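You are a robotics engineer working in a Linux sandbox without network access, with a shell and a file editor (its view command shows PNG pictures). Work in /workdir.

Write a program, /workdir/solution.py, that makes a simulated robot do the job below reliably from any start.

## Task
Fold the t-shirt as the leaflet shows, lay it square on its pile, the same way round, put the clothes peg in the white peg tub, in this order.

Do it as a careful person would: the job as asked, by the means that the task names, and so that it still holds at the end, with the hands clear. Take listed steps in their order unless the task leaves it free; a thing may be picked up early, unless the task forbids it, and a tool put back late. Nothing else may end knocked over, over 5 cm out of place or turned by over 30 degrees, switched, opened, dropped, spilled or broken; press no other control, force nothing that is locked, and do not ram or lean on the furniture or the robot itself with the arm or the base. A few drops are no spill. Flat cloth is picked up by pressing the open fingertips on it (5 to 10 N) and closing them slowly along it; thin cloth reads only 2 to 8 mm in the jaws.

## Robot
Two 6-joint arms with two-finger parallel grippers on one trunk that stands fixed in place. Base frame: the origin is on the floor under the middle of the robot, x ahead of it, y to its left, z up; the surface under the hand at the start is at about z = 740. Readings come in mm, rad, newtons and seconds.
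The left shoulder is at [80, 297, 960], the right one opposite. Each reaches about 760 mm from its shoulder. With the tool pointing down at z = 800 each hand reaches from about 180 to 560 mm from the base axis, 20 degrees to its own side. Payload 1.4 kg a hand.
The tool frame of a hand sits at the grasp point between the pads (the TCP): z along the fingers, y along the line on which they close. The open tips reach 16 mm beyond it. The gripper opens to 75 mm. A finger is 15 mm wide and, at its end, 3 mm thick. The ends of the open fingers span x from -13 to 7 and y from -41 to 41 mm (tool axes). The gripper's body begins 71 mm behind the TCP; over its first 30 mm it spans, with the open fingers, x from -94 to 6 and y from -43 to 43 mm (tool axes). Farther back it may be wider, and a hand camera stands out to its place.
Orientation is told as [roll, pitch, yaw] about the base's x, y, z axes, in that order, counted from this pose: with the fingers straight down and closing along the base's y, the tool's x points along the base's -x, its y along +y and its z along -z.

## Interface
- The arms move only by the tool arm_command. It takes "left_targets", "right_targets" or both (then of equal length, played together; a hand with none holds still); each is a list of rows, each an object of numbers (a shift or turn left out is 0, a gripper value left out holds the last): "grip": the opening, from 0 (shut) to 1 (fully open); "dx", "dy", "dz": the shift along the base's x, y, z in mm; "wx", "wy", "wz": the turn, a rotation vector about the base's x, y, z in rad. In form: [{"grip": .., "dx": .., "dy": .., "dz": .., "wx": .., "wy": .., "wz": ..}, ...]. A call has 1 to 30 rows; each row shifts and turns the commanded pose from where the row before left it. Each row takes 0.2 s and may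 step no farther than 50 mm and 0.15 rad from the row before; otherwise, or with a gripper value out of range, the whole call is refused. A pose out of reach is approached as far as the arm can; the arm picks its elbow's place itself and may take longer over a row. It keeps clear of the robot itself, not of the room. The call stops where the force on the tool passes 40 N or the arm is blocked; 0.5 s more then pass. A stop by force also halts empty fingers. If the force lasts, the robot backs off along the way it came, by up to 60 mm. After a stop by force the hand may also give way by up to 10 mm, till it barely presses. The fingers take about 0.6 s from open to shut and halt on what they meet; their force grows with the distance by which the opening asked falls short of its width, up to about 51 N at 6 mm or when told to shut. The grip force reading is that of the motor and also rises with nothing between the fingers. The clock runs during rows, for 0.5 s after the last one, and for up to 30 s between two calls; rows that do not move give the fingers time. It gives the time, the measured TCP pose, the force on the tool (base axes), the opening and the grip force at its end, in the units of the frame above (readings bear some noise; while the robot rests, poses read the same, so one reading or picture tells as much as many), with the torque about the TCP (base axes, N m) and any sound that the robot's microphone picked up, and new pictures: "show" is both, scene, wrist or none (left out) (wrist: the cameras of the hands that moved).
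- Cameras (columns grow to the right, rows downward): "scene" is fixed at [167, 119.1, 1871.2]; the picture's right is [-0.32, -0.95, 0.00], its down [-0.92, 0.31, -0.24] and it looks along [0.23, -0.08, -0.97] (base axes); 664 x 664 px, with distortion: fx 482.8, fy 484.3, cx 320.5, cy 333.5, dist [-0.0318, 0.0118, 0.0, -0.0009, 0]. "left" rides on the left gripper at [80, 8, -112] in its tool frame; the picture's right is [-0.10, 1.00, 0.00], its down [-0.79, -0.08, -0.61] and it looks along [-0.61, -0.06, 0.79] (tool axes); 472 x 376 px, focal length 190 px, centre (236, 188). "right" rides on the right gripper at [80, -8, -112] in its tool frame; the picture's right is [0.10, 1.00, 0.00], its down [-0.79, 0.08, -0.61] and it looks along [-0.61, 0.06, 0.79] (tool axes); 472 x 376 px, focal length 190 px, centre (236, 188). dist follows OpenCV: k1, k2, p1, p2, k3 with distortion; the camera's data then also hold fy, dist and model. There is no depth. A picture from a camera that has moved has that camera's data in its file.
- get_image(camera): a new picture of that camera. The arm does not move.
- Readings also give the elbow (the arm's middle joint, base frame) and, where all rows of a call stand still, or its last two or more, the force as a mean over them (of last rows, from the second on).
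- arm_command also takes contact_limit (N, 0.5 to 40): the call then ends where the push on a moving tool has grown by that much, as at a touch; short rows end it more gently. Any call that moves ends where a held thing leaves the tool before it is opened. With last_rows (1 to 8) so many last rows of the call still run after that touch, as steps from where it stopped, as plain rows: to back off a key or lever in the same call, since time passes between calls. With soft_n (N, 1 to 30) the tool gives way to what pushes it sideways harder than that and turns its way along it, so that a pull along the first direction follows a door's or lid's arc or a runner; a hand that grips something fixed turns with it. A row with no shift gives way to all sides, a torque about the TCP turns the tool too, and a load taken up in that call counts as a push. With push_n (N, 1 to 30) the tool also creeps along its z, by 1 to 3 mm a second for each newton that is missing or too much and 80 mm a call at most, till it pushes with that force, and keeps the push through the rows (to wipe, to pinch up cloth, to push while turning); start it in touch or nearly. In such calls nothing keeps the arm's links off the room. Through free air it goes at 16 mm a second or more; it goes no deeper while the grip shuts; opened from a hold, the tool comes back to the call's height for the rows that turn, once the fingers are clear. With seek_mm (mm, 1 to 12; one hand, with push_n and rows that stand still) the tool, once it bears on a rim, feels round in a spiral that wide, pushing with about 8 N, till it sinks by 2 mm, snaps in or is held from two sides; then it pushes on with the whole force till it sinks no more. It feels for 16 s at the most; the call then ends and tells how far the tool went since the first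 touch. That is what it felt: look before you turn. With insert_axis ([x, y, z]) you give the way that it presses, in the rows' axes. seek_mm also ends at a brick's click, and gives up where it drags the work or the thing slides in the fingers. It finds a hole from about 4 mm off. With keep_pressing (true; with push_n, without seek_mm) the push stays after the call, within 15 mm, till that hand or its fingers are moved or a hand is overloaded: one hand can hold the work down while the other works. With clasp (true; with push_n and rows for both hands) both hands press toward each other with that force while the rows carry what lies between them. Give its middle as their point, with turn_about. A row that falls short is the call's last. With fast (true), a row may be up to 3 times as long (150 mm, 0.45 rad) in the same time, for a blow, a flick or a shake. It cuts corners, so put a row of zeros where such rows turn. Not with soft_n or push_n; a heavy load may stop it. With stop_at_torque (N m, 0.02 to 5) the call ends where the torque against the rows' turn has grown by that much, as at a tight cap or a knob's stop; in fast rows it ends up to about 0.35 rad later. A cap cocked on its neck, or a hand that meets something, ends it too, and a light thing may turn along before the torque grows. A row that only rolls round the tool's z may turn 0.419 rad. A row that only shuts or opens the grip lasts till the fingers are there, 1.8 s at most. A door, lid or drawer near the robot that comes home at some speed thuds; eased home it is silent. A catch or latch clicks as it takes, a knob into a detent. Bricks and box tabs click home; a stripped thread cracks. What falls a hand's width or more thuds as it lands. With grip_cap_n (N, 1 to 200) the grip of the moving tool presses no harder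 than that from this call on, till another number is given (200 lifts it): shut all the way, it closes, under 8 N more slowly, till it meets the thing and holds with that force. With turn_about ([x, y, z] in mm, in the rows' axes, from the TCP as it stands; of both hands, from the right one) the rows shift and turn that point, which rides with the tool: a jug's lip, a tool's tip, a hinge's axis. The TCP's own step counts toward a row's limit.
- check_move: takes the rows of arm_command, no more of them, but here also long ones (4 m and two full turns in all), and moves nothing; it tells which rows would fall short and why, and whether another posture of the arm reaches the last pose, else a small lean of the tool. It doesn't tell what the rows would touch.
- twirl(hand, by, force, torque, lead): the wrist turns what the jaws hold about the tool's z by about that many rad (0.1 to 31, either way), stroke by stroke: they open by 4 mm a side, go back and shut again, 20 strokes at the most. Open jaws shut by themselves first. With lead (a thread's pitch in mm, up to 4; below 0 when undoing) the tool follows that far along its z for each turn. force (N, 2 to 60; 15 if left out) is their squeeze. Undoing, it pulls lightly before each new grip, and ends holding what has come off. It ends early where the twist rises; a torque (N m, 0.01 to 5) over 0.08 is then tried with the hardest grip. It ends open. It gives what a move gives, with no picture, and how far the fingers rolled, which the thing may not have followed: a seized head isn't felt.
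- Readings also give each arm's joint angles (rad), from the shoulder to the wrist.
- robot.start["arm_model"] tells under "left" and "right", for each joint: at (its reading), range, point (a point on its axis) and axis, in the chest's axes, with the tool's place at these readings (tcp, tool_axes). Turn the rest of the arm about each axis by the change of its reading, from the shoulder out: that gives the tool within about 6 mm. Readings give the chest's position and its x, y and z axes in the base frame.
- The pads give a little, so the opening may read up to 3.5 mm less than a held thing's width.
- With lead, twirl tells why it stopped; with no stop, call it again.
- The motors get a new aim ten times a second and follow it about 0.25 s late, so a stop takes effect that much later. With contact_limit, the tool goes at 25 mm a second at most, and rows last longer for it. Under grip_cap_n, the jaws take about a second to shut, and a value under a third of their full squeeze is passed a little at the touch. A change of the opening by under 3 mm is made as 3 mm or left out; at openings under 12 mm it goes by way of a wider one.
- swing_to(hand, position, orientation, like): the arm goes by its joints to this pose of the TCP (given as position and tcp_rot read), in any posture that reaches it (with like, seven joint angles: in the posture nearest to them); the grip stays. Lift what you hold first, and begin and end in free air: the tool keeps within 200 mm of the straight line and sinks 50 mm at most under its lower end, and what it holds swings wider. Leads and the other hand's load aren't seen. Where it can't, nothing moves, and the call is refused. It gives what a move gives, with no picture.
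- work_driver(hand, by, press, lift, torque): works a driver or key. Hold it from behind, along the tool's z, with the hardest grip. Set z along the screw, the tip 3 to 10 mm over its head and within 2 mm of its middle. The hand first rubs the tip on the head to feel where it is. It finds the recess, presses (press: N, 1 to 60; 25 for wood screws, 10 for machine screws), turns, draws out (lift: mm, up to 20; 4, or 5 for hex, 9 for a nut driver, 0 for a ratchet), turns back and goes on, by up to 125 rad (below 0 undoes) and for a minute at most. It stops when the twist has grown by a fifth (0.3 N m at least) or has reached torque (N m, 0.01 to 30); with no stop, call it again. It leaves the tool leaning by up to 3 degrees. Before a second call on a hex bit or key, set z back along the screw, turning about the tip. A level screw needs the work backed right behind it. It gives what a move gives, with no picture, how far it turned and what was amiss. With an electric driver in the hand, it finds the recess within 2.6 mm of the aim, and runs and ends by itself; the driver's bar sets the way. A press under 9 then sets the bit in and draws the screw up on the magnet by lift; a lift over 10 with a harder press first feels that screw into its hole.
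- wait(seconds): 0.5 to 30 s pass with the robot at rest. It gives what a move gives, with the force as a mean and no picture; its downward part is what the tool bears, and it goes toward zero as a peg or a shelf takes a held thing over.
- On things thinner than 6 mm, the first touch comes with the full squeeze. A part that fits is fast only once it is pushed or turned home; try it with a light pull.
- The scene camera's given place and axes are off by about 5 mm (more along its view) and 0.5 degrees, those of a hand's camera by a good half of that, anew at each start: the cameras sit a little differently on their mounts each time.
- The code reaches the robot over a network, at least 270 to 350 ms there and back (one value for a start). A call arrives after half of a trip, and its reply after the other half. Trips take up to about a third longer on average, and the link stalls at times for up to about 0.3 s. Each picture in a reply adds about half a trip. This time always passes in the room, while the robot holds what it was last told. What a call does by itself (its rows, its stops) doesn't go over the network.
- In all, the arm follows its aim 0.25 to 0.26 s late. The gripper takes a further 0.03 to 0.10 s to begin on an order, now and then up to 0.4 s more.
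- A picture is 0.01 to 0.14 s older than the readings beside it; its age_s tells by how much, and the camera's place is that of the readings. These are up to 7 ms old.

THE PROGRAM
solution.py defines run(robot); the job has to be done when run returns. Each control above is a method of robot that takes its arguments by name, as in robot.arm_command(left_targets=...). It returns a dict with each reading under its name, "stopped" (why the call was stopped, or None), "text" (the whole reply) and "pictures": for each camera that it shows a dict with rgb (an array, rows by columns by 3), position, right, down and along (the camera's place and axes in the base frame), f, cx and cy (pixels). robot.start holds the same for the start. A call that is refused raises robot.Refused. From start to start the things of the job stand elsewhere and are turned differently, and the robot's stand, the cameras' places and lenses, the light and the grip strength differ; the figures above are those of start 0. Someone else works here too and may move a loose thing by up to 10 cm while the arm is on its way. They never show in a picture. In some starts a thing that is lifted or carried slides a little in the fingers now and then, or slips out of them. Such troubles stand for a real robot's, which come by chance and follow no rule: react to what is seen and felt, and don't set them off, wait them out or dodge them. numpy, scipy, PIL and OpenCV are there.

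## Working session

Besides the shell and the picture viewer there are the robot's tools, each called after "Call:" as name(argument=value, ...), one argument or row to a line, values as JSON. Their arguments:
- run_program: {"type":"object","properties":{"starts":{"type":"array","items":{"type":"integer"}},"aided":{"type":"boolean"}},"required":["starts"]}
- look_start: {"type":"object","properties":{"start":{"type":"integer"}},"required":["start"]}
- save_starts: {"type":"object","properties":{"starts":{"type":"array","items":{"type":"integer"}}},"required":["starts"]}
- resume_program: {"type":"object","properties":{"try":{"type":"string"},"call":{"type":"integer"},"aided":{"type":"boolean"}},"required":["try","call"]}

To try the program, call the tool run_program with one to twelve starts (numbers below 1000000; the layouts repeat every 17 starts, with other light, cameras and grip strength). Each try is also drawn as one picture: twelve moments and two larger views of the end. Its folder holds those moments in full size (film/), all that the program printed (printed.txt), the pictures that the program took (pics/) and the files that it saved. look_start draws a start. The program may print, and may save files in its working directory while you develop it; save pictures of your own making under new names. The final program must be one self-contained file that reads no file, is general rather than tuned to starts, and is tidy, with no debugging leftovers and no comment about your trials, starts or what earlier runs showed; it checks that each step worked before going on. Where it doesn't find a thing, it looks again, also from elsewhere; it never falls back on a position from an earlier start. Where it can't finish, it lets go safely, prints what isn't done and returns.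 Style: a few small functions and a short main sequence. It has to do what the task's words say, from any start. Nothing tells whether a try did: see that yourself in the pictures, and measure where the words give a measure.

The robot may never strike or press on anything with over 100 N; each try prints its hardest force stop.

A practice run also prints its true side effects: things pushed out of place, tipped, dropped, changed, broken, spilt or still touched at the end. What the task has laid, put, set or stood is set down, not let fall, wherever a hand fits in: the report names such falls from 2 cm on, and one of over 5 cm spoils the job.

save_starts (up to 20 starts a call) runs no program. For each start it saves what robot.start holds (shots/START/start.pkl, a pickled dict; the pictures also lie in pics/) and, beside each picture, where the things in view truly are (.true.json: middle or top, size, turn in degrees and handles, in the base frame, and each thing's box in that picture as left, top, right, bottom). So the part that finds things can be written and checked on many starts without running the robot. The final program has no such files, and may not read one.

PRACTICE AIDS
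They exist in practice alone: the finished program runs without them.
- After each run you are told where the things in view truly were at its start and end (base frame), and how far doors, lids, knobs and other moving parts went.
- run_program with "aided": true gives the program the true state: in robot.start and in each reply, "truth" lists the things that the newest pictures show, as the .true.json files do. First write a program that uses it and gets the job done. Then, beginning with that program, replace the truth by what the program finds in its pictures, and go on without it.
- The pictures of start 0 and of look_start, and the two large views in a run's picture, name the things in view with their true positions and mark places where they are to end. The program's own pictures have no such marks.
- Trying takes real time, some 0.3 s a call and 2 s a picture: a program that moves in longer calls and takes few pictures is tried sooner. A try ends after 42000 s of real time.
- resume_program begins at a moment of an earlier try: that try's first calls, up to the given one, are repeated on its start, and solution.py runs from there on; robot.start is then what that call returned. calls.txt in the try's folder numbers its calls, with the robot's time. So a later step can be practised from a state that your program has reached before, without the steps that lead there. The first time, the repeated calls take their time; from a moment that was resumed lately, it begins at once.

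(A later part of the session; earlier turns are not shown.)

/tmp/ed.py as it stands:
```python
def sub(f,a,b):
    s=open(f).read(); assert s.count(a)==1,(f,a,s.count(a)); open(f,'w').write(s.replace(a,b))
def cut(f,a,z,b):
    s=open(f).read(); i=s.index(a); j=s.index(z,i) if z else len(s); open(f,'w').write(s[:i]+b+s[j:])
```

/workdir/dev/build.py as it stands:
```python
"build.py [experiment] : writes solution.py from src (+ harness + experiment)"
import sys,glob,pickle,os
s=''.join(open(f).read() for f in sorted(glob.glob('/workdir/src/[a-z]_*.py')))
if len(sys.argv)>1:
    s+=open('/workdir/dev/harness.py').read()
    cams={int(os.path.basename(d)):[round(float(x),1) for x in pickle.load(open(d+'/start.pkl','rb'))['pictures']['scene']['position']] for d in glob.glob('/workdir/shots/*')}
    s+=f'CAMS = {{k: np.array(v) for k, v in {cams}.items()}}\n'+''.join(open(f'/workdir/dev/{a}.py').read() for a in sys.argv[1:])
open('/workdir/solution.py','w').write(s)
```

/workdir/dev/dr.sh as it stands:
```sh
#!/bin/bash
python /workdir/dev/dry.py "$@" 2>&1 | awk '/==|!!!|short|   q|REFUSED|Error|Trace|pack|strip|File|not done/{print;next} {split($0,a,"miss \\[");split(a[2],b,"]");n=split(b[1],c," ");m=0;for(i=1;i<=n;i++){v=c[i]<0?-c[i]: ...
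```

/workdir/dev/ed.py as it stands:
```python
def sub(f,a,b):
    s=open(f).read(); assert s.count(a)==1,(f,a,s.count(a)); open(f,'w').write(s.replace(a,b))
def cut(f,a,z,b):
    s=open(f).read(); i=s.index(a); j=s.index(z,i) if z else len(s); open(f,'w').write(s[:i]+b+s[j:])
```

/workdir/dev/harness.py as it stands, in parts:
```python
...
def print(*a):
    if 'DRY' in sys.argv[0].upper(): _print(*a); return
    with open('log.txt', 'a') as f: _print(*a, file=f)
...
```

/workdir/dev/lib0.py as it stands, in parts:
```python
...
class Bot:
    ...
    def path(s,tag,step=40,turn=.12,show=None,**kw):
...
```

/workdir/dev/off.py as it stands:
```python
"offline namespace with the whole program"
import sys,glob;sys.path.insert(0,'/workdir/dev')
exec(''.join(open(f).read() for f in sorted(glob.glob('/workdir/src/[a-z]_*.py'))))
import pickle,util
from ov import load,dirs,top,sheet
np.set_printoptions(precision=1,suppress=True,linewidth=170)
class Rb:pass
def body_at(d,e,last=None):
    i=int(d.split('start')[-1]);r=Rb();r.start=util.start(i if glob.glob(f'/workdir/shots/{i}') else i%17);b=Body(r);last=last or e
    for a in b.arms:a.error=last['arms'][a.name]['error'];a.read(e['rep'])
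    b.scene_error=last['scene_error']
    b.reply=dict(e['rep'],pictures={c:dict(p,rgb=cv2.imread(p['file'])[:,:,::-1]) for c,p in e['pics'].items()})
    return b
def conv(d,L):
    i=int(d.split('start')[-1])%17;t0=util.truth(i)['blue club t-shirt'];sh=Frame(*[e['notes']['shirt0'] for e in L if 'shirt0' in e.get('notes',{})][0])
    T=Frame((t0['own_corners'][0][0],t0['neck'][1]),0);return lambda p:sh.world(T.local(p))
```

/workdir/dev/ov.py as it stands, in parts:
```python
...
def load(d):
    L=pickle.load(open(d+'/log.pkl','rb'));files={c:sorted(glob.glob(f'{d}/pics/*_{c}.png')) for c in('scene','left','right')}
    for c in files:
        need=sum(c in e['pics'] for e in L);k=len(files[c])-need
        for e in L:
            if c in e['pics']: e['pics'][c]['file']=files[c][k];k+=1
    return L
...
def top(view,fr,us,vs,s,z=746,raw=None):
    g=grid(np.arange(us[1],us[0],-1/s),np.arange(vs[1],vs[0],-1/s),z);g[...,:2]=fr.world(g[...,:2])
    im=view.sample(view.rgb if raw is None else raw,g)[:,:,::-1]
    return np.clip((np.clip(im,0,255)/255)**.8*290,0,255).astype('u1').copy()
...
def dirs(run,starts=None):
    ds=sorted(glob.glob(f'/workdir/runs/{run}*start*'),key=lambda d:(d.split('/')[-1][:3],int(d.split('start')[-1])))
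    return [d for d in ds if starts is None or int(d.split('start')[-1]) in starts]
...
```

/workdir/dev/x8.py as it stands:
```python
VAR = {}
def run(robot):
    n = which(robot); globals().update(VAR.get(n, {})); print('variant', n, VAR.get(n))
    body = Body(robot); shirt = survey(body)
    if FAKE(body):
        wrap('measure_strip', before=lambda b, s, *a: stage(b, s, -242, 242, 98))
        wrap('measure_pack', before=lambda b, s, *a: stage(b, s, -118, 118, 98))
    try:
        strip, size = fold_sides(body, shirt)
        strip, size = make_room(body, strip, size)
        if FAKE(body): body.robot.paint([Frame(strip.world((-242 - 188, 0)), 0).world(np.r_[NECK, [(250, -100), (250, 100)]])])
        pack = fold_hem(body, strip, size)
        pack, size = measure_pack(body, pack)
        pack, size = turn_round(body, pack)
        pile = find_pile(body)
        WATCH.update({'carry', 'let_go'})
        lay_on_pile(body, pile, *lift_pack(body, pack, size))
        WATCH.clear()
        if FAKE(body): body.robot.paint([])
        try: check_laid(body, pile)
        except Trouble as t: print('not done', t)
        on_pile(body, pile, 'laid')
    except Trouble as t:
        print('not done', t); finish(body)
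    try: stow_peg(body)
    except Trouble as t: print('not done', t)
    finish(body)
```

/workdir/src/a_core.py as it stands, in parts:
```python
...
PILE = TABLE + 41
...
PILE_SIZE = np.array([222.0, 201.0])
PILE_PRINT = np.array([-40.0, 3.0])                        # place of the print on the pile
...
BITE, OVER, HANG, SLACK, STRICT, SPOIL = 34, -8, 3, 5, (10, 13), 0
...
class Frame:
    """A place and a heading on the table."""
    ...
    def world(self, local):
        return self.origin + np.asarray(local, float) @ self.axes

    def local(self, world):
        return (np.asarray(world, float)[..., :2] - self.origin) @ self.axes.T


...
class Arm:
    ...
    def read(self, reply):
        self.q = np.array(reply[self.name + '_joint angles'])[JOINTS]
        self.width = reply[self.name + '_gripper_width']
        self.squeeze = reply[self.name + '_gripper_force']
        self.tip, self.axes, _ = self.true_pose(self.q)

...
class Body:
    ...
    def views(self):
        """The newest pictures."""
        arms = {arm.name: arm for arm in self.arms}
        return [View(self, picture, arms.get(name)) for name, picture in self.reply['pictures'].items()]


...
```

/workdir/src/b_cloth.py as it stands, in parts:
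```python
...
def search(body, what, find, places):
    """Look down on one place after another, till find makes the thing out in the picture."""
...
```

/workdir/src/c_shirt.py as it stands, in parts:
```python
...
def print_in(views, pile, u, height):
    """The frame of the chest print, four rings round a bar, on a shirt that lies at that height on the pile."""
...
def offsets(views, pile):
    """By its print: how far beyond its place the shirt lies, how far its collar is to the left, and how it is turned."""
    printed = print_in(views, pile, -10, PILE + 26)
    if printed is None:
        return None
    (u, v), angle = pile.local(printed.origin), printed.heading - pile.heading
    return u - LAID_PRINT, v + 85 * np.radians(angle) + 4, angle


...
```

```bash
cd /workdir; cat > /tmp/c.py <<'EOF'
import sys,re;sys.path.insert(0,'/workdir/dev')
from off import *
PILES=eval(re.search(r'PILES = (\{.*?\})',open('/workdir/dev/h2.py').read(),re.S).group(1))
for R in sys.argv[1:]:
 for d in dirs(R,None):
  L=load(d);cv=conv(d,L);I=[i for i,e in enumerate(L) if 'pilefit' in e.get('notes',{})];s=int(d.split('start')[-1])
  if not I: continue
  P=Frame(*L[I[0]]['notes']['pilefit'][:2]);size=L[I[0]]['notes']['pilefit'][2]
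  T=Frame(cv(PILES[s%17][:2]),PILES[s%17][2]+[e['notes']['shirt0'] for e in L if 'shirt0' in e.get('notes',{})][0][1])
  pr=print_in(body_at(d,L[I[0]-1]).views(),P,-40,PILE);top=Frame(Frame(pr.origin,P.heading+1).world(-PILE_PRINT),P.heading+1)
  K=[k for k,e in enumerate(L) if e['who']=='lead']
  o=offsets([v for v in body_at(d,L[K[2]]).views() if v.arm and v.arm.name=='left'],top) if len(K)>3 else None
  o2=offsets(body_at(d,L[I[-1]-1]).views(),top) if len(I)>1 else None
  t=[t for t in L[-1 if not K else K[-1]+1]['rep'].get('truth',[]) if 'club' in t['name'] and 'neck' in t]
  print(R,s,'dev',np.r_[size-PILE_SIZE,P.local(pr.origin)-PILE_PRINT].round(),'top err',T.local(top.origin).round(),round(top.heading-T.heading,1),'step3',o and np.round(o),'after',o2 and np.round(o2),'neck',t and T.local(cv(t[0]['neck'])).round())
EOF
python /tmp/c.py 016 018; python - <<'EOF'
import sys;sys.path.insert(0,'/workdir/dev')
from ed import *
sub('/workdir/dev/x8.py','VAR = {}','VAR = {26: dict(SPOIL=-15), 18: dict(SPOIL=20), 22: dict(STRICT=(0, 13))}')
EOF
python dev/build.py h2 x8; dev/dr.sh 20 23 30 31 32 22 36 28 26 18 29 24 | grep -v "strip\|pack\|  q" | head -50
```

```text
016 0 dev [ 3. -1.  7.  6.] top err [3. 4.] -0.0 step3 [22.  6.  8.] after [-2. -8.  0.] neck [119.  -6.]
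016 1 dev [ 1. -1.  6.  3.] top err [-2.  4.] -0.3 step3 [27. -6. -6.] after [-1. -4. -4.] neck [124.  -5.]
016 2 dev [2. 1. 6. 3.] top err [ 1. -0.] -0.0 step3 [23. -1. -2.] after [-1. -1. -2.] neck [113.  -4.]
016 4 dev [ 3. -1.  6.  3.] top err [-1.  0.] -1.0 step3 [24. -5. -6.] after [-20.  12.   0.] neck [99.  5.]
016 5 dev [-2.  0.  2.  3.] top err [-0. -0.] -0.1 step3 [ 23. -15.  -4.] after [  8. -16.  -4.] neck [123. -19.]
016 6 dev [2. 1. 6. 3.] top err [ 2. -3.] 0.3 step3 [ 36. -48. -10.] after [ 14. -42. -10.] neck [124. -46.]
016 7 dev [ 0. -2.  7.  1.] top err [0. 4.] -0.1 step3 [ 27. -13.  -6.] after [  9. -15.  -6.] neck [126. -23.]
016 8 dev [ 4. -1.  6.  3.] top err [-3. -0.] -0.9 step3 [21.  1. -2.] after [-7.  1. -2.] neck [117.  -2.]
016 9 dev [ 2. -0.  4.  3.] top err [-1.  0.] -0.6 step3 [ 21. -19.  -6.] after [  3. -22.  -8.] neck [118. -26.]
016 12 dev [-1. -2.  3.  3.] top err [-5.  4.] 0.1 step3 [23. -5. -2.] after [-4. -6. -4.] neck [117.  -8.]
016 14 dev [-2.  2.  2.  4.] top err [2. 0.] -0.6 step3 [ 28. -46. -14.] after [  3. -46. -14.] neck [122. -56.]
018 20 dev [2. 1. 7. 3.] top err [4. 0.] -0.7 step3 [ -2. -41. -14.] after [-11. -31. -12.] neck [100. -38.]
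018 22 dev [-3.  0.  2.  3.] top err [-1. -0.] -0.7 step3 [ 31. -19.  -2.] after [ 14. -15.  -4.] neck [124. -20.]
018 23 dev [-1.  1.  3.  3.] top err [ 1. -6.] 0.3 step3 [ 16. -19.  -2.] after [ -1. -18.  -2.] neck [111. -19.]
018 26 dev [3. 0. 8. 4.] top err [1. 3.] -0.1 step3 [20. -7. -4.] after [-1. -4. -2.] neck [118.  -2.]
018 27 dev [ 3. -0.  6.  3.] top err [ 1. -1.] -0.0 step3 [ 13. -10.  -4.] after [ -1. -10.  -4.] neck [120. -10.]
018 28 dev [-1. -1.  5.  3.] top err [3. 2.] -1.2 step3 [ 39. -20.  -8.] after [ 13. -17.  -6.] neck [127. -25.]
018 30 dev [0. 0. 5. 3.] top err [ 2. -0.] -0.8 step3 [ 13. -30. -12.] after [ -1. -31. -10.] neck [112. -43.]
018 32 dev [-2.  1.  3.  2.] top err [ 0. -3.] -0.3 step3 [-11. -12.  -6.] after [-21. -11.  -6.] neck [ 94. -10.]
018 33 dev [ 1. -2.  5.  3.] top err [-2.  3.] 0.3 step3 [20. -8. -4.] after [-1. -4. -2.] neck [117.  -3.]
018 40 dev [1. 1. 6. 4.] top err [ 2. -1.] 0.4 step3 [ 22. -16.  -4.] after [  9. -15.  -6.] neck [121. -19.]
== start 20
 61 swivel    t=177.9 T=18354 l tip [456.9  13.  737.1] miss [ -6.4   3.1 -10.9] F [0, 0, 0] w 75.0 0 
== time 330.10000000000014
== start 23
176 swivel    t=176.9 T=18380 l tip [456.6  13.7 737.1] miss [ -6.4   3.1 -10.9] F [0, 0, 0] w 75.0 0 
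== time 327.70000000000016
== start 30
291 swivel    t=176.3 T=18406 l tip [453.1  15.9 737.2] miss [ -6.5   3.  -10.8] F [0, 0, 0] w 75.0 0 
== time 325.00000000000017
== start 31
406 swivel    t=177.3 T=18431 l tip [453.7  12.5 737.2] miss [ -6.4   3.2 -10.8] F [0, 0, 0] w 75.0 0 
== time 327.00000000000017
== start 32
521 swivel    t=176.1 T=18457 l tip [451.9  16.7 737.3] miss [ -6.5   3.1 -10.7] F [0, 0, 0] w 75.0 0 
== time 321.4000000000002
== start 22
636 swivel    t=176.1 T=18485 l tip [455.7  12.6 737.1] miss [ -6.4   3.1 -10.9] F [0, 0, 0] w 75.0 0 
== time 330.5000000000002
== start 36
754 swivel    t=174.3 T=18515 r tip [453.1 -35.8 737.7] miss [ -5.1  -4.7 -10.3] F [0, 0, 0] w 75.0 0 
== time 329.30000000000007
== start 28
872 swivel    t=174.3 T=18546 r tip [457.1 -35.  737.6] miss [ -5.2  -4.8 -10.4] F [0, 0, 0] w 75.0 0 
== time 332.9000000000001
== start 26
990 swivel    t=175.7 T=18580 r tip [449.9 -85.6 738.9] miss [-5.6 -3.9 -9.1] F [0, 0, 0] w 75.0 0 
== time 333.7000000000001
== start 18
1108 swivel    t=175.9 T=18613 r tip [452.2 -84.8 738.8] miss [-5.3 -4.1 -9.2] F [0, 0, 0] w 75.0 0 
== time 332.50000000000006
== start 29
1226 swivel    t=175.7 T=18649 r tip [ 451.6 -133.4  739.7] miss [-5.8 -3.2 -8.3] F [0, 0, 0] w 75.0 0 
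== time 330.20000000000005
== start 24
1344 swivel    t=176.3 T=18684 r tip [ 452.  -134.   739.6] miss [-5.5 -3.6 -8.4] F [0, 0, 0] w 75.0 0 
== time 331.40000000000003
```

```bash
cd /workdir; sed -i 's/v + 85 \* np.radians(angle) + 4, angle/v + 90 * np.radians(angle) + 3, angle/' src/c_shirt.py; python dev/build.py h2 x8
```

```text
(no output)
```

Call:
run_program(
  starts=[20,23,30,31,32,22,36,28,26,18,29,24],
  aided=true,
)

```text
start 20: the program ran to its end; ended at 370 s after 127 calls; force stops 0; side effects: none; picture: runs/019_start20/film.png
truly, at the start (base frame, mm): blue club t-shirt middle [484.0, 80.0, 742.0], its own corners (two of the hem, then the upper outer ends) [[224.0, -102.0, 742.0], [224.0, 262.0, 743.0], [611.0, 355.0, 743.0], [611.0, -195.0, 743.0]], the middle of its top edge [708.0, 80.0, 742.0], 100% lying open; clothes peg middle [397.0, -182.0, 748.0], turned -24.0 degrees; white peg tub top [632.0, 454.0, 744.0], turned -82.0 degrees; folded blue t-shirt middle [375.0, 496.0, 771.0], turned -92.0 degrees; folded blue t-shirt middle [384.0, 486.0, 750.0], turned -95.0 degrees; field tray middle [365.0, -347.0, 755.0], turned -90.0 degrees
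truly, at the end (base frame, mm): blue club t-shirt middle [363.0, 495.0, 798.0], its own corners (two of the hem, then the upper outer ends) [[439.0, 569.0, 785.0], [438.0, 422.0, 788.0], [435.0, 494.0, 806.0], [412.0, 464.0, 787.0]], the middle of its top edge [483.0, 499.0, 784.0], 27% lying open; clothes peg middle [632.0, 456.0, 752.0], turned 96.0 degrees; white peg tub top [629.0, 453.0, 744.0], turned -82.0 degrees; folded blue t-shirt middle [374.0, 496.0, 771.0], turned -92.0 degrees; folded blue t-shirt middle [384.0, 486.0, 750.0], turned -95.0 degrees; field tray middle [365.0, -347.0, 755.0], turned -90.0 degrees

start 23: the program ran to its end; ended at 370 s after 125 calls; force stops 0; side effects: none; picture: runs/019_start23/film.png
truly, at the start (base frame, mm): blue club t-shirt middle [434.0, 80.0, 742.0], its own corners (two of the hem, then the upper outer ends) [[174.0, -102.0, 742.0], [174.0, 262.0, 743.0], [561.0, 355.0, 743.0], [561.0, -195.0, 743.0]], the middle of its top edge [658.0, 80.0, 742.0], 100% lying open; clothes peg middle [346.0, -184.0, 748.0], turned 1.0 degrees; white peg tub top [533.0, 503.0, 744.0], turned -107.0 degrees; folded blue t-shirt middle [309.0, 500.0, 771.0], turned -88.0 degrees; folded blue t-shirt middle [319.0, 494.0, 750.0], turned -90.0 degrees; field tray middle [315.0, -347.0, 755.0], turned -90.0 degrees; peg tub middle [533.0, 503.0, 756.0], turned -107.0 degrees
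truly, at the end (base frame, mm): blue club t-shirt middle [310.0, 499.0, 796.0], its own corners (two of the hem, then the upper outer ends) [[386.0, 578.0, 802.0], [404.0, 428.0, 788.0], [363.0, 545.0, 813.0], [336.0, 471.0, 794.0]], the middle of its top edge [427.0, 497.0, 782.0], 27% lying open; clothes peg middle [536.0, 510.0, 752.0], turned 74.0 degrees; white peg tub top [533.0, 503.0, 744.0], turned -107.0 degrees; folded blue t-shirt middle [309.0, 500.0, 771.0], turned -88.0 degrees; folded blue t-shirt middle [319.0, 494.0, 750.0], turned -90.0 degrees; field tray middle [315.0, -347.0, 755.0], turned -90.0 degrees; peg tub middle [533.0, 503.0, 756.0], turned -107.0 degrees; landing cloth middle [547.0, -331.0, 769.0], its own corners [[525.0, -313.0, 767.0], [570.0, -433.0, 745.0], [479.0, -230.0, 766.0], [564.0, -272.0, 740.0]], 16% lying open

start 30: the program ran to its end; ended at 277 s after 101 calls; force stops 0; side effects: none; picture: runs/019_start30/film.png
truly, at the start (base frame, mm): blue club t-shirt middle [434.0, 30.0, 742.0], its own corners (two of the hem, then the upper outer ends) [[174.0, -152.0, 742.0], [174.0, 212.0, 743.0], [561.0, 305.0, 743.0], [561.0, -245.0, 743.0]], the middle of its top edge [658.0, 30.0, 742.0], 100% lying open; clothes peg middle [290.0, -190.0, 748.0], turned -1.0 degrees; white peg tub top [593.0, 421.0, 744.0], turned -88.0 degrees; folded blue t-shirt middle [378.0, 459.0, 771.0], turned -92.0 degrees; folded blue t-shirt middle [387.0, 449.0, 750.0], turned -94.0 degrees; field tray middle [315.0, -397.0, 755.0], turned -90.0 degrees
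truly, at the end (base frame, mm): blue club t-shirt middle [402.0, 12.0, 752.0], its own corners (two of the hem, then the upper outer ends) [[521.0, -20.0, 745.0], [517.0, 34.0, 744.0], [420.0, -43.0, 755.0], [425.0, 73.0, 751.0]], the middle of its top edge [525.0, 11.0, 742.0], 26% lying open; clothes peg middle [592.0, 408.0, 752.0], turned 84.0 degrees; white peg tub top [589.0, 421.0, 744.0], turned -88.0 degrees; folded blue t-shirt middle [378.0, 459.0, 771.0], turned -92.0 degrees; field tray middle [315.0, -397.0, 755.0], turned -90.0 degrees; folded blue t-shirt middle [387.0, 449.0, 750.0], turned -94.0 degrees; landing cloth middle [547.0, -381.0, 769.0], its own corners [[525.0, -363.0, 767.0], [570.0, -483.0, 745.0], [479.0, -280.0, 766.0], [564.0, -322.0, 740.0]], 16% lying open; peg tub middle [589.0, 421.0, 756.0], turned -88.0 degrees

start 31: the program ran to its end; ended at 362 s after 123 calls; force stops 0; side effects: none; picture: runs/019_start31/film.png
truly, at the start (base frame, mm): blue club t-shirt middle [434.0, 80.0, 742.0], its own corners (two of the hem, then the upper outer ends) [[174.0, -102.0, 742.0], [174.0, 262.0, 743.0], [561.0, 355.0, 743.0], [561.0, -195.0, 743.0]], the middle of its top edge [658.0, 80.0, 742.0], 100% lying open; clothes peg middle [327.0, -169.0, 748.0], turned 9.0 degrees; white peg tub top [560.0, 517.0, 744.0], turned -87.0 degrees; folded blue t-shirt middle [333.0, 454.0, 771.0], turned -81.0 degrees; folded blue t-shirt middle [347.0, 455.0, 750.0], turned -84.0 degrees; field tray middle [315.0, -347.0, 755.0], turned -90.0 degrees; peg tub middle [560.0, 517.0, 756.0], turned -87.0 degrees; landing cloth middle [547.0, -331.0, 769.0], its own corners [[525.0, -313.0, 767.0], [570.0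, -433.0, 745.0], [479.0, -230.0, 766.0], [564.0, -272.0, 740.0]], 16% lying open; leaflet middle [760.0, 422.0, 873.0], turned -87.0 degrees
truly, at the end (base frame, mm): blue club t-shirt middle [330.0, 450.0, 794.0], its own corners (two of the hem, then the upper outer ends) [[423.0, 506.0, 786.0], [430.0, 414.0, 789.0], [396.0, 497.0, 806.0], [363.0, 406.0, 791.0]], the middle of its top edge [454.0, 452.0, 781.0], 28% lying open; clothes peg middle [568.0, 516.0, 752.0], turned 89.0 degrees; white peg tub top [560.0, 517.0, 744.0], turned -87.0 degrees; folded blue t-shirt middle [333.0, 454.0, 771.0], turned -81.0 degrees; folded blue t-shirt middle [347.0, 455.0, 750.0], turned -84.0 degrees; field tray middle [315.0, -347.0, 755.0], turned -90.0 degrees; landing cloth middle [547.0, -331.0, 769.0], its own corners [[525.0, -313.0, 767.0], [570.0, -433.0, 745.0], [479.0, -230.0, 766.0], [564.0, -272.0, 740.0]], 16% lying open; peg tub middle [560.0, 517.0, 756.0], turned -87.0 degrees

start 32: the program ran to its end; ended at 375 s after 128 calls; force stops 0; side effects: none; picture: runs/019_start32/film.png
truly, at the start (base frame, mm): blue club t-shirt middle [434.0, 30.0, 742.0], its own corners (two of the hem, then the upper outer ends) [[174.0, -152.0, 742.0], [174.0, 212.0, 743.0], [561.0, 305.0, 743.0], [561.0, -245.0, 743.0]], the middle of its top edge [658.0, 30.0, 742.0], 100% lying open; clothes peg middle [316.0, -231.0, 748.0], turned -27.0 degrees; white peg tub top [544.0, 477.0, 744.0], turned -80.0 degrees; folded blue t-shirt middle [316.0, 404.0, 771.0], turned -97.0 degrees; folded blue t-shirt middle [325.0, 390.0, 750.0], turned -99.0 degrees; field tray middle [315.0, -397.0, 755.0], turned -90.0 degrees
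truly, at the end (base frame, mm): blue club t-shirt middle [317.0, 397.0, 793.0], its own corners (two of the hem, then the upper outer ends) [[434.0, 466.0, 786.0], [362.0, 278.0, 757.0], [402.0, 395.0, 785.0], [366.0, 369.0, 786.0]], the middle of its top edge [441.0, 371.0, 769.0], 31% lying open; clothes peg middle [543.0, 484.0, 752.0], turned 99.0 degrees; white peg tub top [541.0, 476.0, 744.0], turned -80.0 degrees; folded blue t-shirt middle [316.0, 404.0, 771.0], turned -97.0 degrees; folded blue t-shirt middle [325.0, 390.0, 750.0], turned -99.0 degrees; field tray middle [315.0, -397.0, 755.0], turned -90.0 degrees; peg tub middle [541.0, 476.0, 756.0], turned -80.0 degrees; landing cloth middle [547.0, -381.0, 769.0], its own corners [[525.0, -363.0, 767.0], [570.0, -483.0, 745.0], [479.0, -280.0, 766.0], [564.0, -322.0, 740.0]], 16% lying open

start 22: the program ran to its end; ended at 348 s after 112 calls; force stops 0; side effects: none; picture: runs/019_start22/film.png
truly, at the start (base frame, mm): blue club t-shirt middle [434.0, 30.0, 742.0], its own corners (two of the hem, then the upper outer ends) [[174.0, -152.0, 742.0], [174.0, 212.0, 743.0], [561.0, 305.0, 743.0], [561.0, -245.0, 743.0]], the middle of its top edge [658.0, 30.0, 742.0], 100% lying open; clothes peg middle [405.0, -200.0, 748.0], turned -17.0 degrees; white peg tub top [559.0, 431.0, 744.0], turned -118.0 degrees; folded blue t-shirt middle [316.0, 416.0, 771.0], turned -93.0 degrees; folded blue t-shirt middle [325.0, 405.0, 750.0], turned -95.0 degrees; peg tub middle [559.0, 431.0, 756.0], turned -118.0 degrees; field tray middle [315.0, -397.0, 755.0], turned -90.0 degrees
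truly, at the end (base frame, mm): blue club t-shirt middle [319.0, 419.0, 795.0], its own corners (two of the hem, then the upper outer ends) [[398.0, 489.0, 790.0], [407.0, 351.0, 787.0], [394.0, 423.0, 802.0], [364.0, 387.0, 793.0]], the middle of its top edge [442.0, 411.0, 772.0], 30% lying open; clothes peg middle [405.0, -200.0, 748.0], turned -17.0 degrees; white peg tub top [559.0, 431.0, 744.0], turned -118.0 degrees; folded blue t-shirt middle [316.0, 416.0, 771.0], turned -93.0 degrees; folded blue t-shirt middle [325.0, 405.0, 750.0], turned -95.0 degrees; field tray middle [315.0, -397.0, 755.0], turned -90.0 degrees; landing cloth middle [548.0, -381.0, 769.0], its own corners [[525.0, -363.0, 767.0], [570.0, -483.0, 745.0], [480.0, -278.0, 766.0], [564.0, -322.0, 740.0]], 15% lying open; peg tub middle [559.0, 431.0, 756.0], turned -118.0 degrees

start 36: the program ran to its end; ended at 369 s after 129 calls; force stops 0; side effects: none; picture: runs/019_start36/film.png
truly, at the start (base frame, mm): blue club t-shirt middle [434.0, -20.0, 742.0], its own corners (two of the hem, then the upper outer ends) [[174.0, -202.0, 742.0], [174.0, 162.0, 743.0], [561.0, 255.0, 743.0], [561.0, -295.0, 743.0]], the middle of its top edge [658.0, -20.0, 742.0], 100% lying open; clothes peg middle [386.0, -232.0, 748.0], turned 17.0 degrees; white peg tub top [566.0, 408.0, 744.0], turned -66.0 degrees; folded blue t-shirt middle [323.0, 381.0, 771.0], turned -100.0 degrees; folded blue t-shirt middle [331.0, 365.0, 750.0], turned -102.0 degrees; peg tub middle [566.0, 408.0, 756.0], turned -66.0 degrees; field tray middle [315.0, -447.0, 755.0], turned -90.0 degrees; leaflet middle [756.0, 326.0, 873.0], turned -88.0 degrees; landing cloth middle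 [547.0, -431.0, 769.0], its own corners [[525.0, -413.0, 767.0], [570.0, -533.0, 745.0], [479.0, -330.0, 766.0], [564.0, -372.0, 740.0]], 16% lying open
truly, at the end (base frame, mm): blue club t-shirt middle [322.0, 378.0, 795.0], its own corners (two of the hem, then the upper outer ends) [[413.0, 419.0, 792.0], [395.0, 291.0, 785.0], [381.0, 413.0, 812.0], [361.0, 327.0, 793.0]], the middle of its top edge [444.0, 365.0, 779.0], 29% lying open; clothes peg middle [563.0, 400.0, 752.0], turned -65.0 degrees; white peg tub top [565.0, 408.0, 744.0], turned -65.0 degrees; folded blue t-shirt middle [322.0, 381.0, 771.0], turned -100.0 degrees; field tray middle [315.0, -447.0, 755.0], turned -90.0 degrees; folded blue t-shirt middle [331.0, 365.0, 750.0], turned -102.0 degrees; landing cloth middle [547.0, -431.0, 769.0], its own corners [[525.0, -413.0, 767.0], [570.0, -533.0, 745.0], [479.0, -330.0, 766.0], [564.0, -372.0, 740.0]], 16% lying open; peg tub middle [565.0, 408.0, 756.0], turned -65.0 degrees

start 28: the program ran to its end; ended at 365 s after 130 calls; force stops 0; side effects: none; picture: runs/019_start28/film.png
truly, at the start (base frame, mm): blue club t-shirt middle [434.0, -20.0, 742.0], its own corners (two of the hem, then the upper outer ends) [[174.0, -202.0, 742.0], [174.0, 162.0, 743.0], [561.0, 255.0, 743.0], [561.0, -295.0, 743.0]], the middle of its top edge [658.0, -20.0, 742.0], 100% lying open; clothes peg middle [399.0, -231.0, 748.0], turned -13.0 degrees; white peg tub top [587.0, 365.0, 744.0], turned -90.0 degrees; folded blue t-shirt middle [378.0, 400.0, 771.0], turned -88.0 degrees; folded blue t-shirt middle [388.0, 393.0, 750.0], turned -91.0 degrees; field tray middle [315.0, -447.0, 755.0], turned -90.0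 degrees
truly, at the end (base frame, mm): blue club t-shirt middle [378.0, 395.0, 794.0], its own corners (two of the hem, then the upper outer ends) [[474.0, 498.0, 788.0], [484.0, 288.0, 775.0], [448.0, 405.0, 797.0], [420.0, 378.0, 787.0]], the middle of its top edge [498.0, 393.0, 781.0], 30% lying open; clothes peg middle [582.0, 370.0, 752.0], turned 89.0 degrees; white peg tub top [587.0, 365.0, 744.0], turned -90.0 degrees; field tray middle [315.0, -447.0, 755.0], turned -90.0 degrees; folded blue t-shirt middle [378.0, 400.0, 771.0], turned -88.0 degrees; landing cloth middle [547.0, -431.0, 769.0], its own corners [[525.0, -413.0, 767.0], [570.0, -533.0, 745.0], [479.0, -330.0, 766.0], [564.0, -372.0, 740.0]], 16% lying open; peg tub middle [587.0, 365.0, 756.0], turned -90.0 degrees

start 26: the program ran to its end; ended at 367 s after 126 calls; force stops 0; side effects: none; picture: runs/019_start26/film.png
truly, at the start (base frame, mm): blue club t-shirt middle [434.0, -70.0, 742.0], its own corners (two of the hem, then the upper outer ends) [[174.0, -252.0, 742.0], [174.0, 112.0, 743.0], [561.0, 205.0, 743.0], [561.0, -345.0, 743.0]], the middle of its top edge [658.0, -70.0, 742.0], 100% lying open; clothes peg middle [323.0, -333.0, 748.0], turned -2.0 degrees; white peg tub top [588.0, 283.0, 744.0], turned -96.0 degrees; folded blue t-shirt middle [369.0, 339.0, 771.0], turned -84.0 degrees; folded blue t-shirt middle [383.0, 336.0, 750.0], turned -87.0 degrees; field tray middle [315.0, -497.0, 755.0], turned -90.0 degrees; landing cloth middle [547.0, -481.0, 769.0], its own corners [[525.0, -463.0, 767.0], [570.0, -583.0, 745.0], [479.0, -380.0, 766.0], [564.0, -422.0, 740.0]], 16% lying open; peg tub middle [588.0, 283.0, 756.0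], turned -96.0 degrees
truly, at the end (base frame, mm): blue club t-shirt middle [361.0, 340.0, 796.0], its own corners (two of the hem, then the upper outer ends) [[443.0, 448.0, 783.0], [419.0, 283.0, 804.0], [428.0, 357.0, 796.0], [400.0, 318.0, 799.0]], the middle of its top edge [482.0, 339.0, 783.0], 29% lying open; clothes peg middle [592.0, 294.0, 752.0], turned 84.0 degrees; white peg tub top [588.0, 282.0, 744.0], turned -96.0 degrees; field tray middle [315.0, -497.0, 755.0], turned -90.0 degrees; folded blue t-shirt middle [369.0, 339.0, 771.0], turned -84.0 degrees; folded blue t-shirt middle [383.0, 336.0, 750.0], turned -87.0 degrees; landing cloth middle [547.0, -481.0, 769.0], its own corners [[525.0, -463.0, 767.0], [570.0, -583.0, 745.0], [479.0, -380.0, 766.0], [564.0, -422.0, 740.0]], 16% lying open

start 18: the program ran to its end; ended at 426 s after 153 calls; force stops 1, the hardest at 40 N; side effects: none; picture: runs/019_start18/film.png
truly, at the start (base frame, mm): blue club t-shirt middle [434.0, -70.0, 742.0], its own corners (two of the hem, then the upper outer ends) [[174.0, -252.0, 742.0], [174.0, 112.0, 743.0], [561.0, 205.0, 743.0], [561.0, -345.0, 743.0]], the middle of its top edge [658.0, -70.0, 742.0], 100% lying open; clothes peg middle [291.0, -291.0, 748.0], turned 9.0 degrees; white peg tub top [597.0, 289.0, 744.0], turned -90.0 degrees; folded blue t-shirt middle [363.0, 326.0, 771.0], turned -76.0 degrees; folded blue t-shirt middle [377.0, 328.0, 750.0], turned -79.0 degrees; peg tub middle [597.0, 289.0, 756.0], turned -90.0 degrees; field tray middle [315.0, -497.0, 755.0], turned -90.0 degrees; landing cloth middle [547.0, -481.0, 769.0], its own corners [[525.0, -463.0, 767.0], [570.0, -583.0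, 745.0], [479.0, -380.0, 766.0], [564.0, -422.0, 740.0]], 16% lying open; leaflet middle [769.0, 240.0, 873.0], turned -94.0 degrees
truly, at the end (base frame, mm): blue club t-shirt middle [348.0, 318.0, 794.0], its own corners (two of the hem, then the upper outer ends) [[436.0, 456.0, 792.0], [424.0, 271.0, 801.0], [410.0, 345.0, 805.0], [400.0, 288.0, 797.0]], the middle of its top edge [471.0, 329.0, 783.0], 31% lying open; clothes peg middle [584.0, 296.0, 752.0], turned -90.0 degrees; white peg tub top [594.0, 289.0, 744.0], turned -90.0 degrees; field tray middle [315.0, -497.0, 755.0], turned -90.0 degrees; folded blue t-shirt middle [363.0, 326.0, 771.0], turned -76.0 degrees; landing cloth middle [547.0, -481.0, 769.0], its own corners [[525.0, -463.0, 767.0], [570.0, -583.0, 745.0], [479.0, -380.0, 766.0], [564.0, -422.0, 740.0]], 16% lying open

start 29: the program ran to its end; ended at 381 s after 132 calls; force stops 0; side effects: none; picture: runs/019_start29/film.png
truly, at the start (base frame, mm): blue club t-shirt middle [434.0, -120.0, 742.0], its own corners (two of the hem, then the upper outer ends) [[174.0, -302.0, 742.0], [174.0, 62.0, 743.0], [561.0, 155.0, 743.0], [561.0, -395.0, 743.0]], the middle of its top edge [658.0, -120.0, 742.0], 100% lying open; clothes peg middle [305.0, -345.0, 748.0], turned 8.0 degrees; white peg tub top [605.0, 261.0, 744.0], turned -87.0 degrees; folded blue t-shirt middle [360.0, 295.0, 771.0], turned -82.0 degrees; folded blue t-shirt middle [373.0, 295.0, 750.0], turned -84.0 degrees; peg tub middle [605.0, 261.0, 756.0], turned -87.0 degrees; field tray middle [315.0, -547.0, 755.0], turned -90.0 degrees; landing cloth middle [547.0, -531.0, 769.0], its own corners [[525.0, -513.0, 767.0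], [570.0, -633.0, 745.0], [479.0, -430.0, 766.0], [564.0, -472.0, 740.0]], 16% lying open
truly, at the end (base frame, mm): blue club t-shirt middle [355.0, 297.0, 796.0], its own corners (two of the hem, then the upper outer ends) [[434.0, 390.0, 783.0], [444.0, 234.0, 788.0], [419.0, 337.0, 798.0], [395.0, 261.0, 804.0]], the middle of its top edge [473.0, 313.0, 783.0], 28% lying open; clothes peg middle [592.0, 261.0, 752.0], turned -92.0 degrees; white peg tub top [600.0, 261.0, 744.0], turned -89.0 degrees; field tray middle [315.0, -547.0, 755.0], turned -90.0 degrees; folded blue t-shirt middle [359.0, 295.0, 771.0], turned -82.0 degrees; folded blue t-shirt middle [373.0, 295.0, 750.0], turned -84.0 degrees; landing cloth middle [547.0, -531.0, 769.0], its own corners [[525.0, -513.0, 767.0], [570.0, -633.0, 745.0], [479.0, -430.0, 766.0], [564.0, -472.0, 740.0]], 16% lying open

start 24: the program ran to its end; ended at 351 s after 122 calls; force stops 0; side effects: none; picture: runs/019_start24/film.png
truly, at the start (base frame, mm): blue club t-shirt middle [434.0, -120.0, 742.0], its own corners (two of the hem, then the upper outer ends) [[174.0, -302.0, 742.0], [174.0, 62.0, 743.0], [561.0, 155.0, 743.0], [561.0, -395.0, 743.0]], the middle of its top edge [658.0, -120.0, 742.0], 100% lying open; clothes peg middle [346.0, -375.0, 748.0], turned -15.0 degrees; white peg tub top [602.0, 287.0, 744.0], turned -93.0 degrees; folded blue t-shirt middle [374.0, 308.0, 771.0], turned -89.0 degrees; folded blue t-shirt middle [383.0, 301.0, 750.0], turned -91.0 degrees
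truly, at the end (base frame, mm): blue club t-shirt middle [373.0, 306.0, 795.0], its own corners (two of the hem, then the upper outer ends) [[456.0, 366.0, 786.0], [463.0, 236.0, 788.0], [432.0, 346.0, 814.0], [417.0, 257.0, 789.0]], the middle of its top edge [495.0, 309.0, 779.0], 28% lying open; clothes peg middle [621.0, 288.0, 752.0], turned 88.0 degrees; white peg tub top [602.0, 287.0, 744.0], turned -93.0 degrees; field tray middle [315.0, -547.0, 755.0], turned -90.0 degrees; folded blue t-shirt middle [374.0, 308.0, 771.0], turned -89.0 degrees; folded blue t-shirt middle [383.0, 301.0, 750.0], turned -91.0 degrees; landing cloth middle [547.0, -531.0, 769.0], its own corners [[525.0, -513.0, 767.0], [570.0, -633.0, 745.0], [479.0, -430.0, 766.0], [564.0, -472.0, 740.0]], 16% lying open
```

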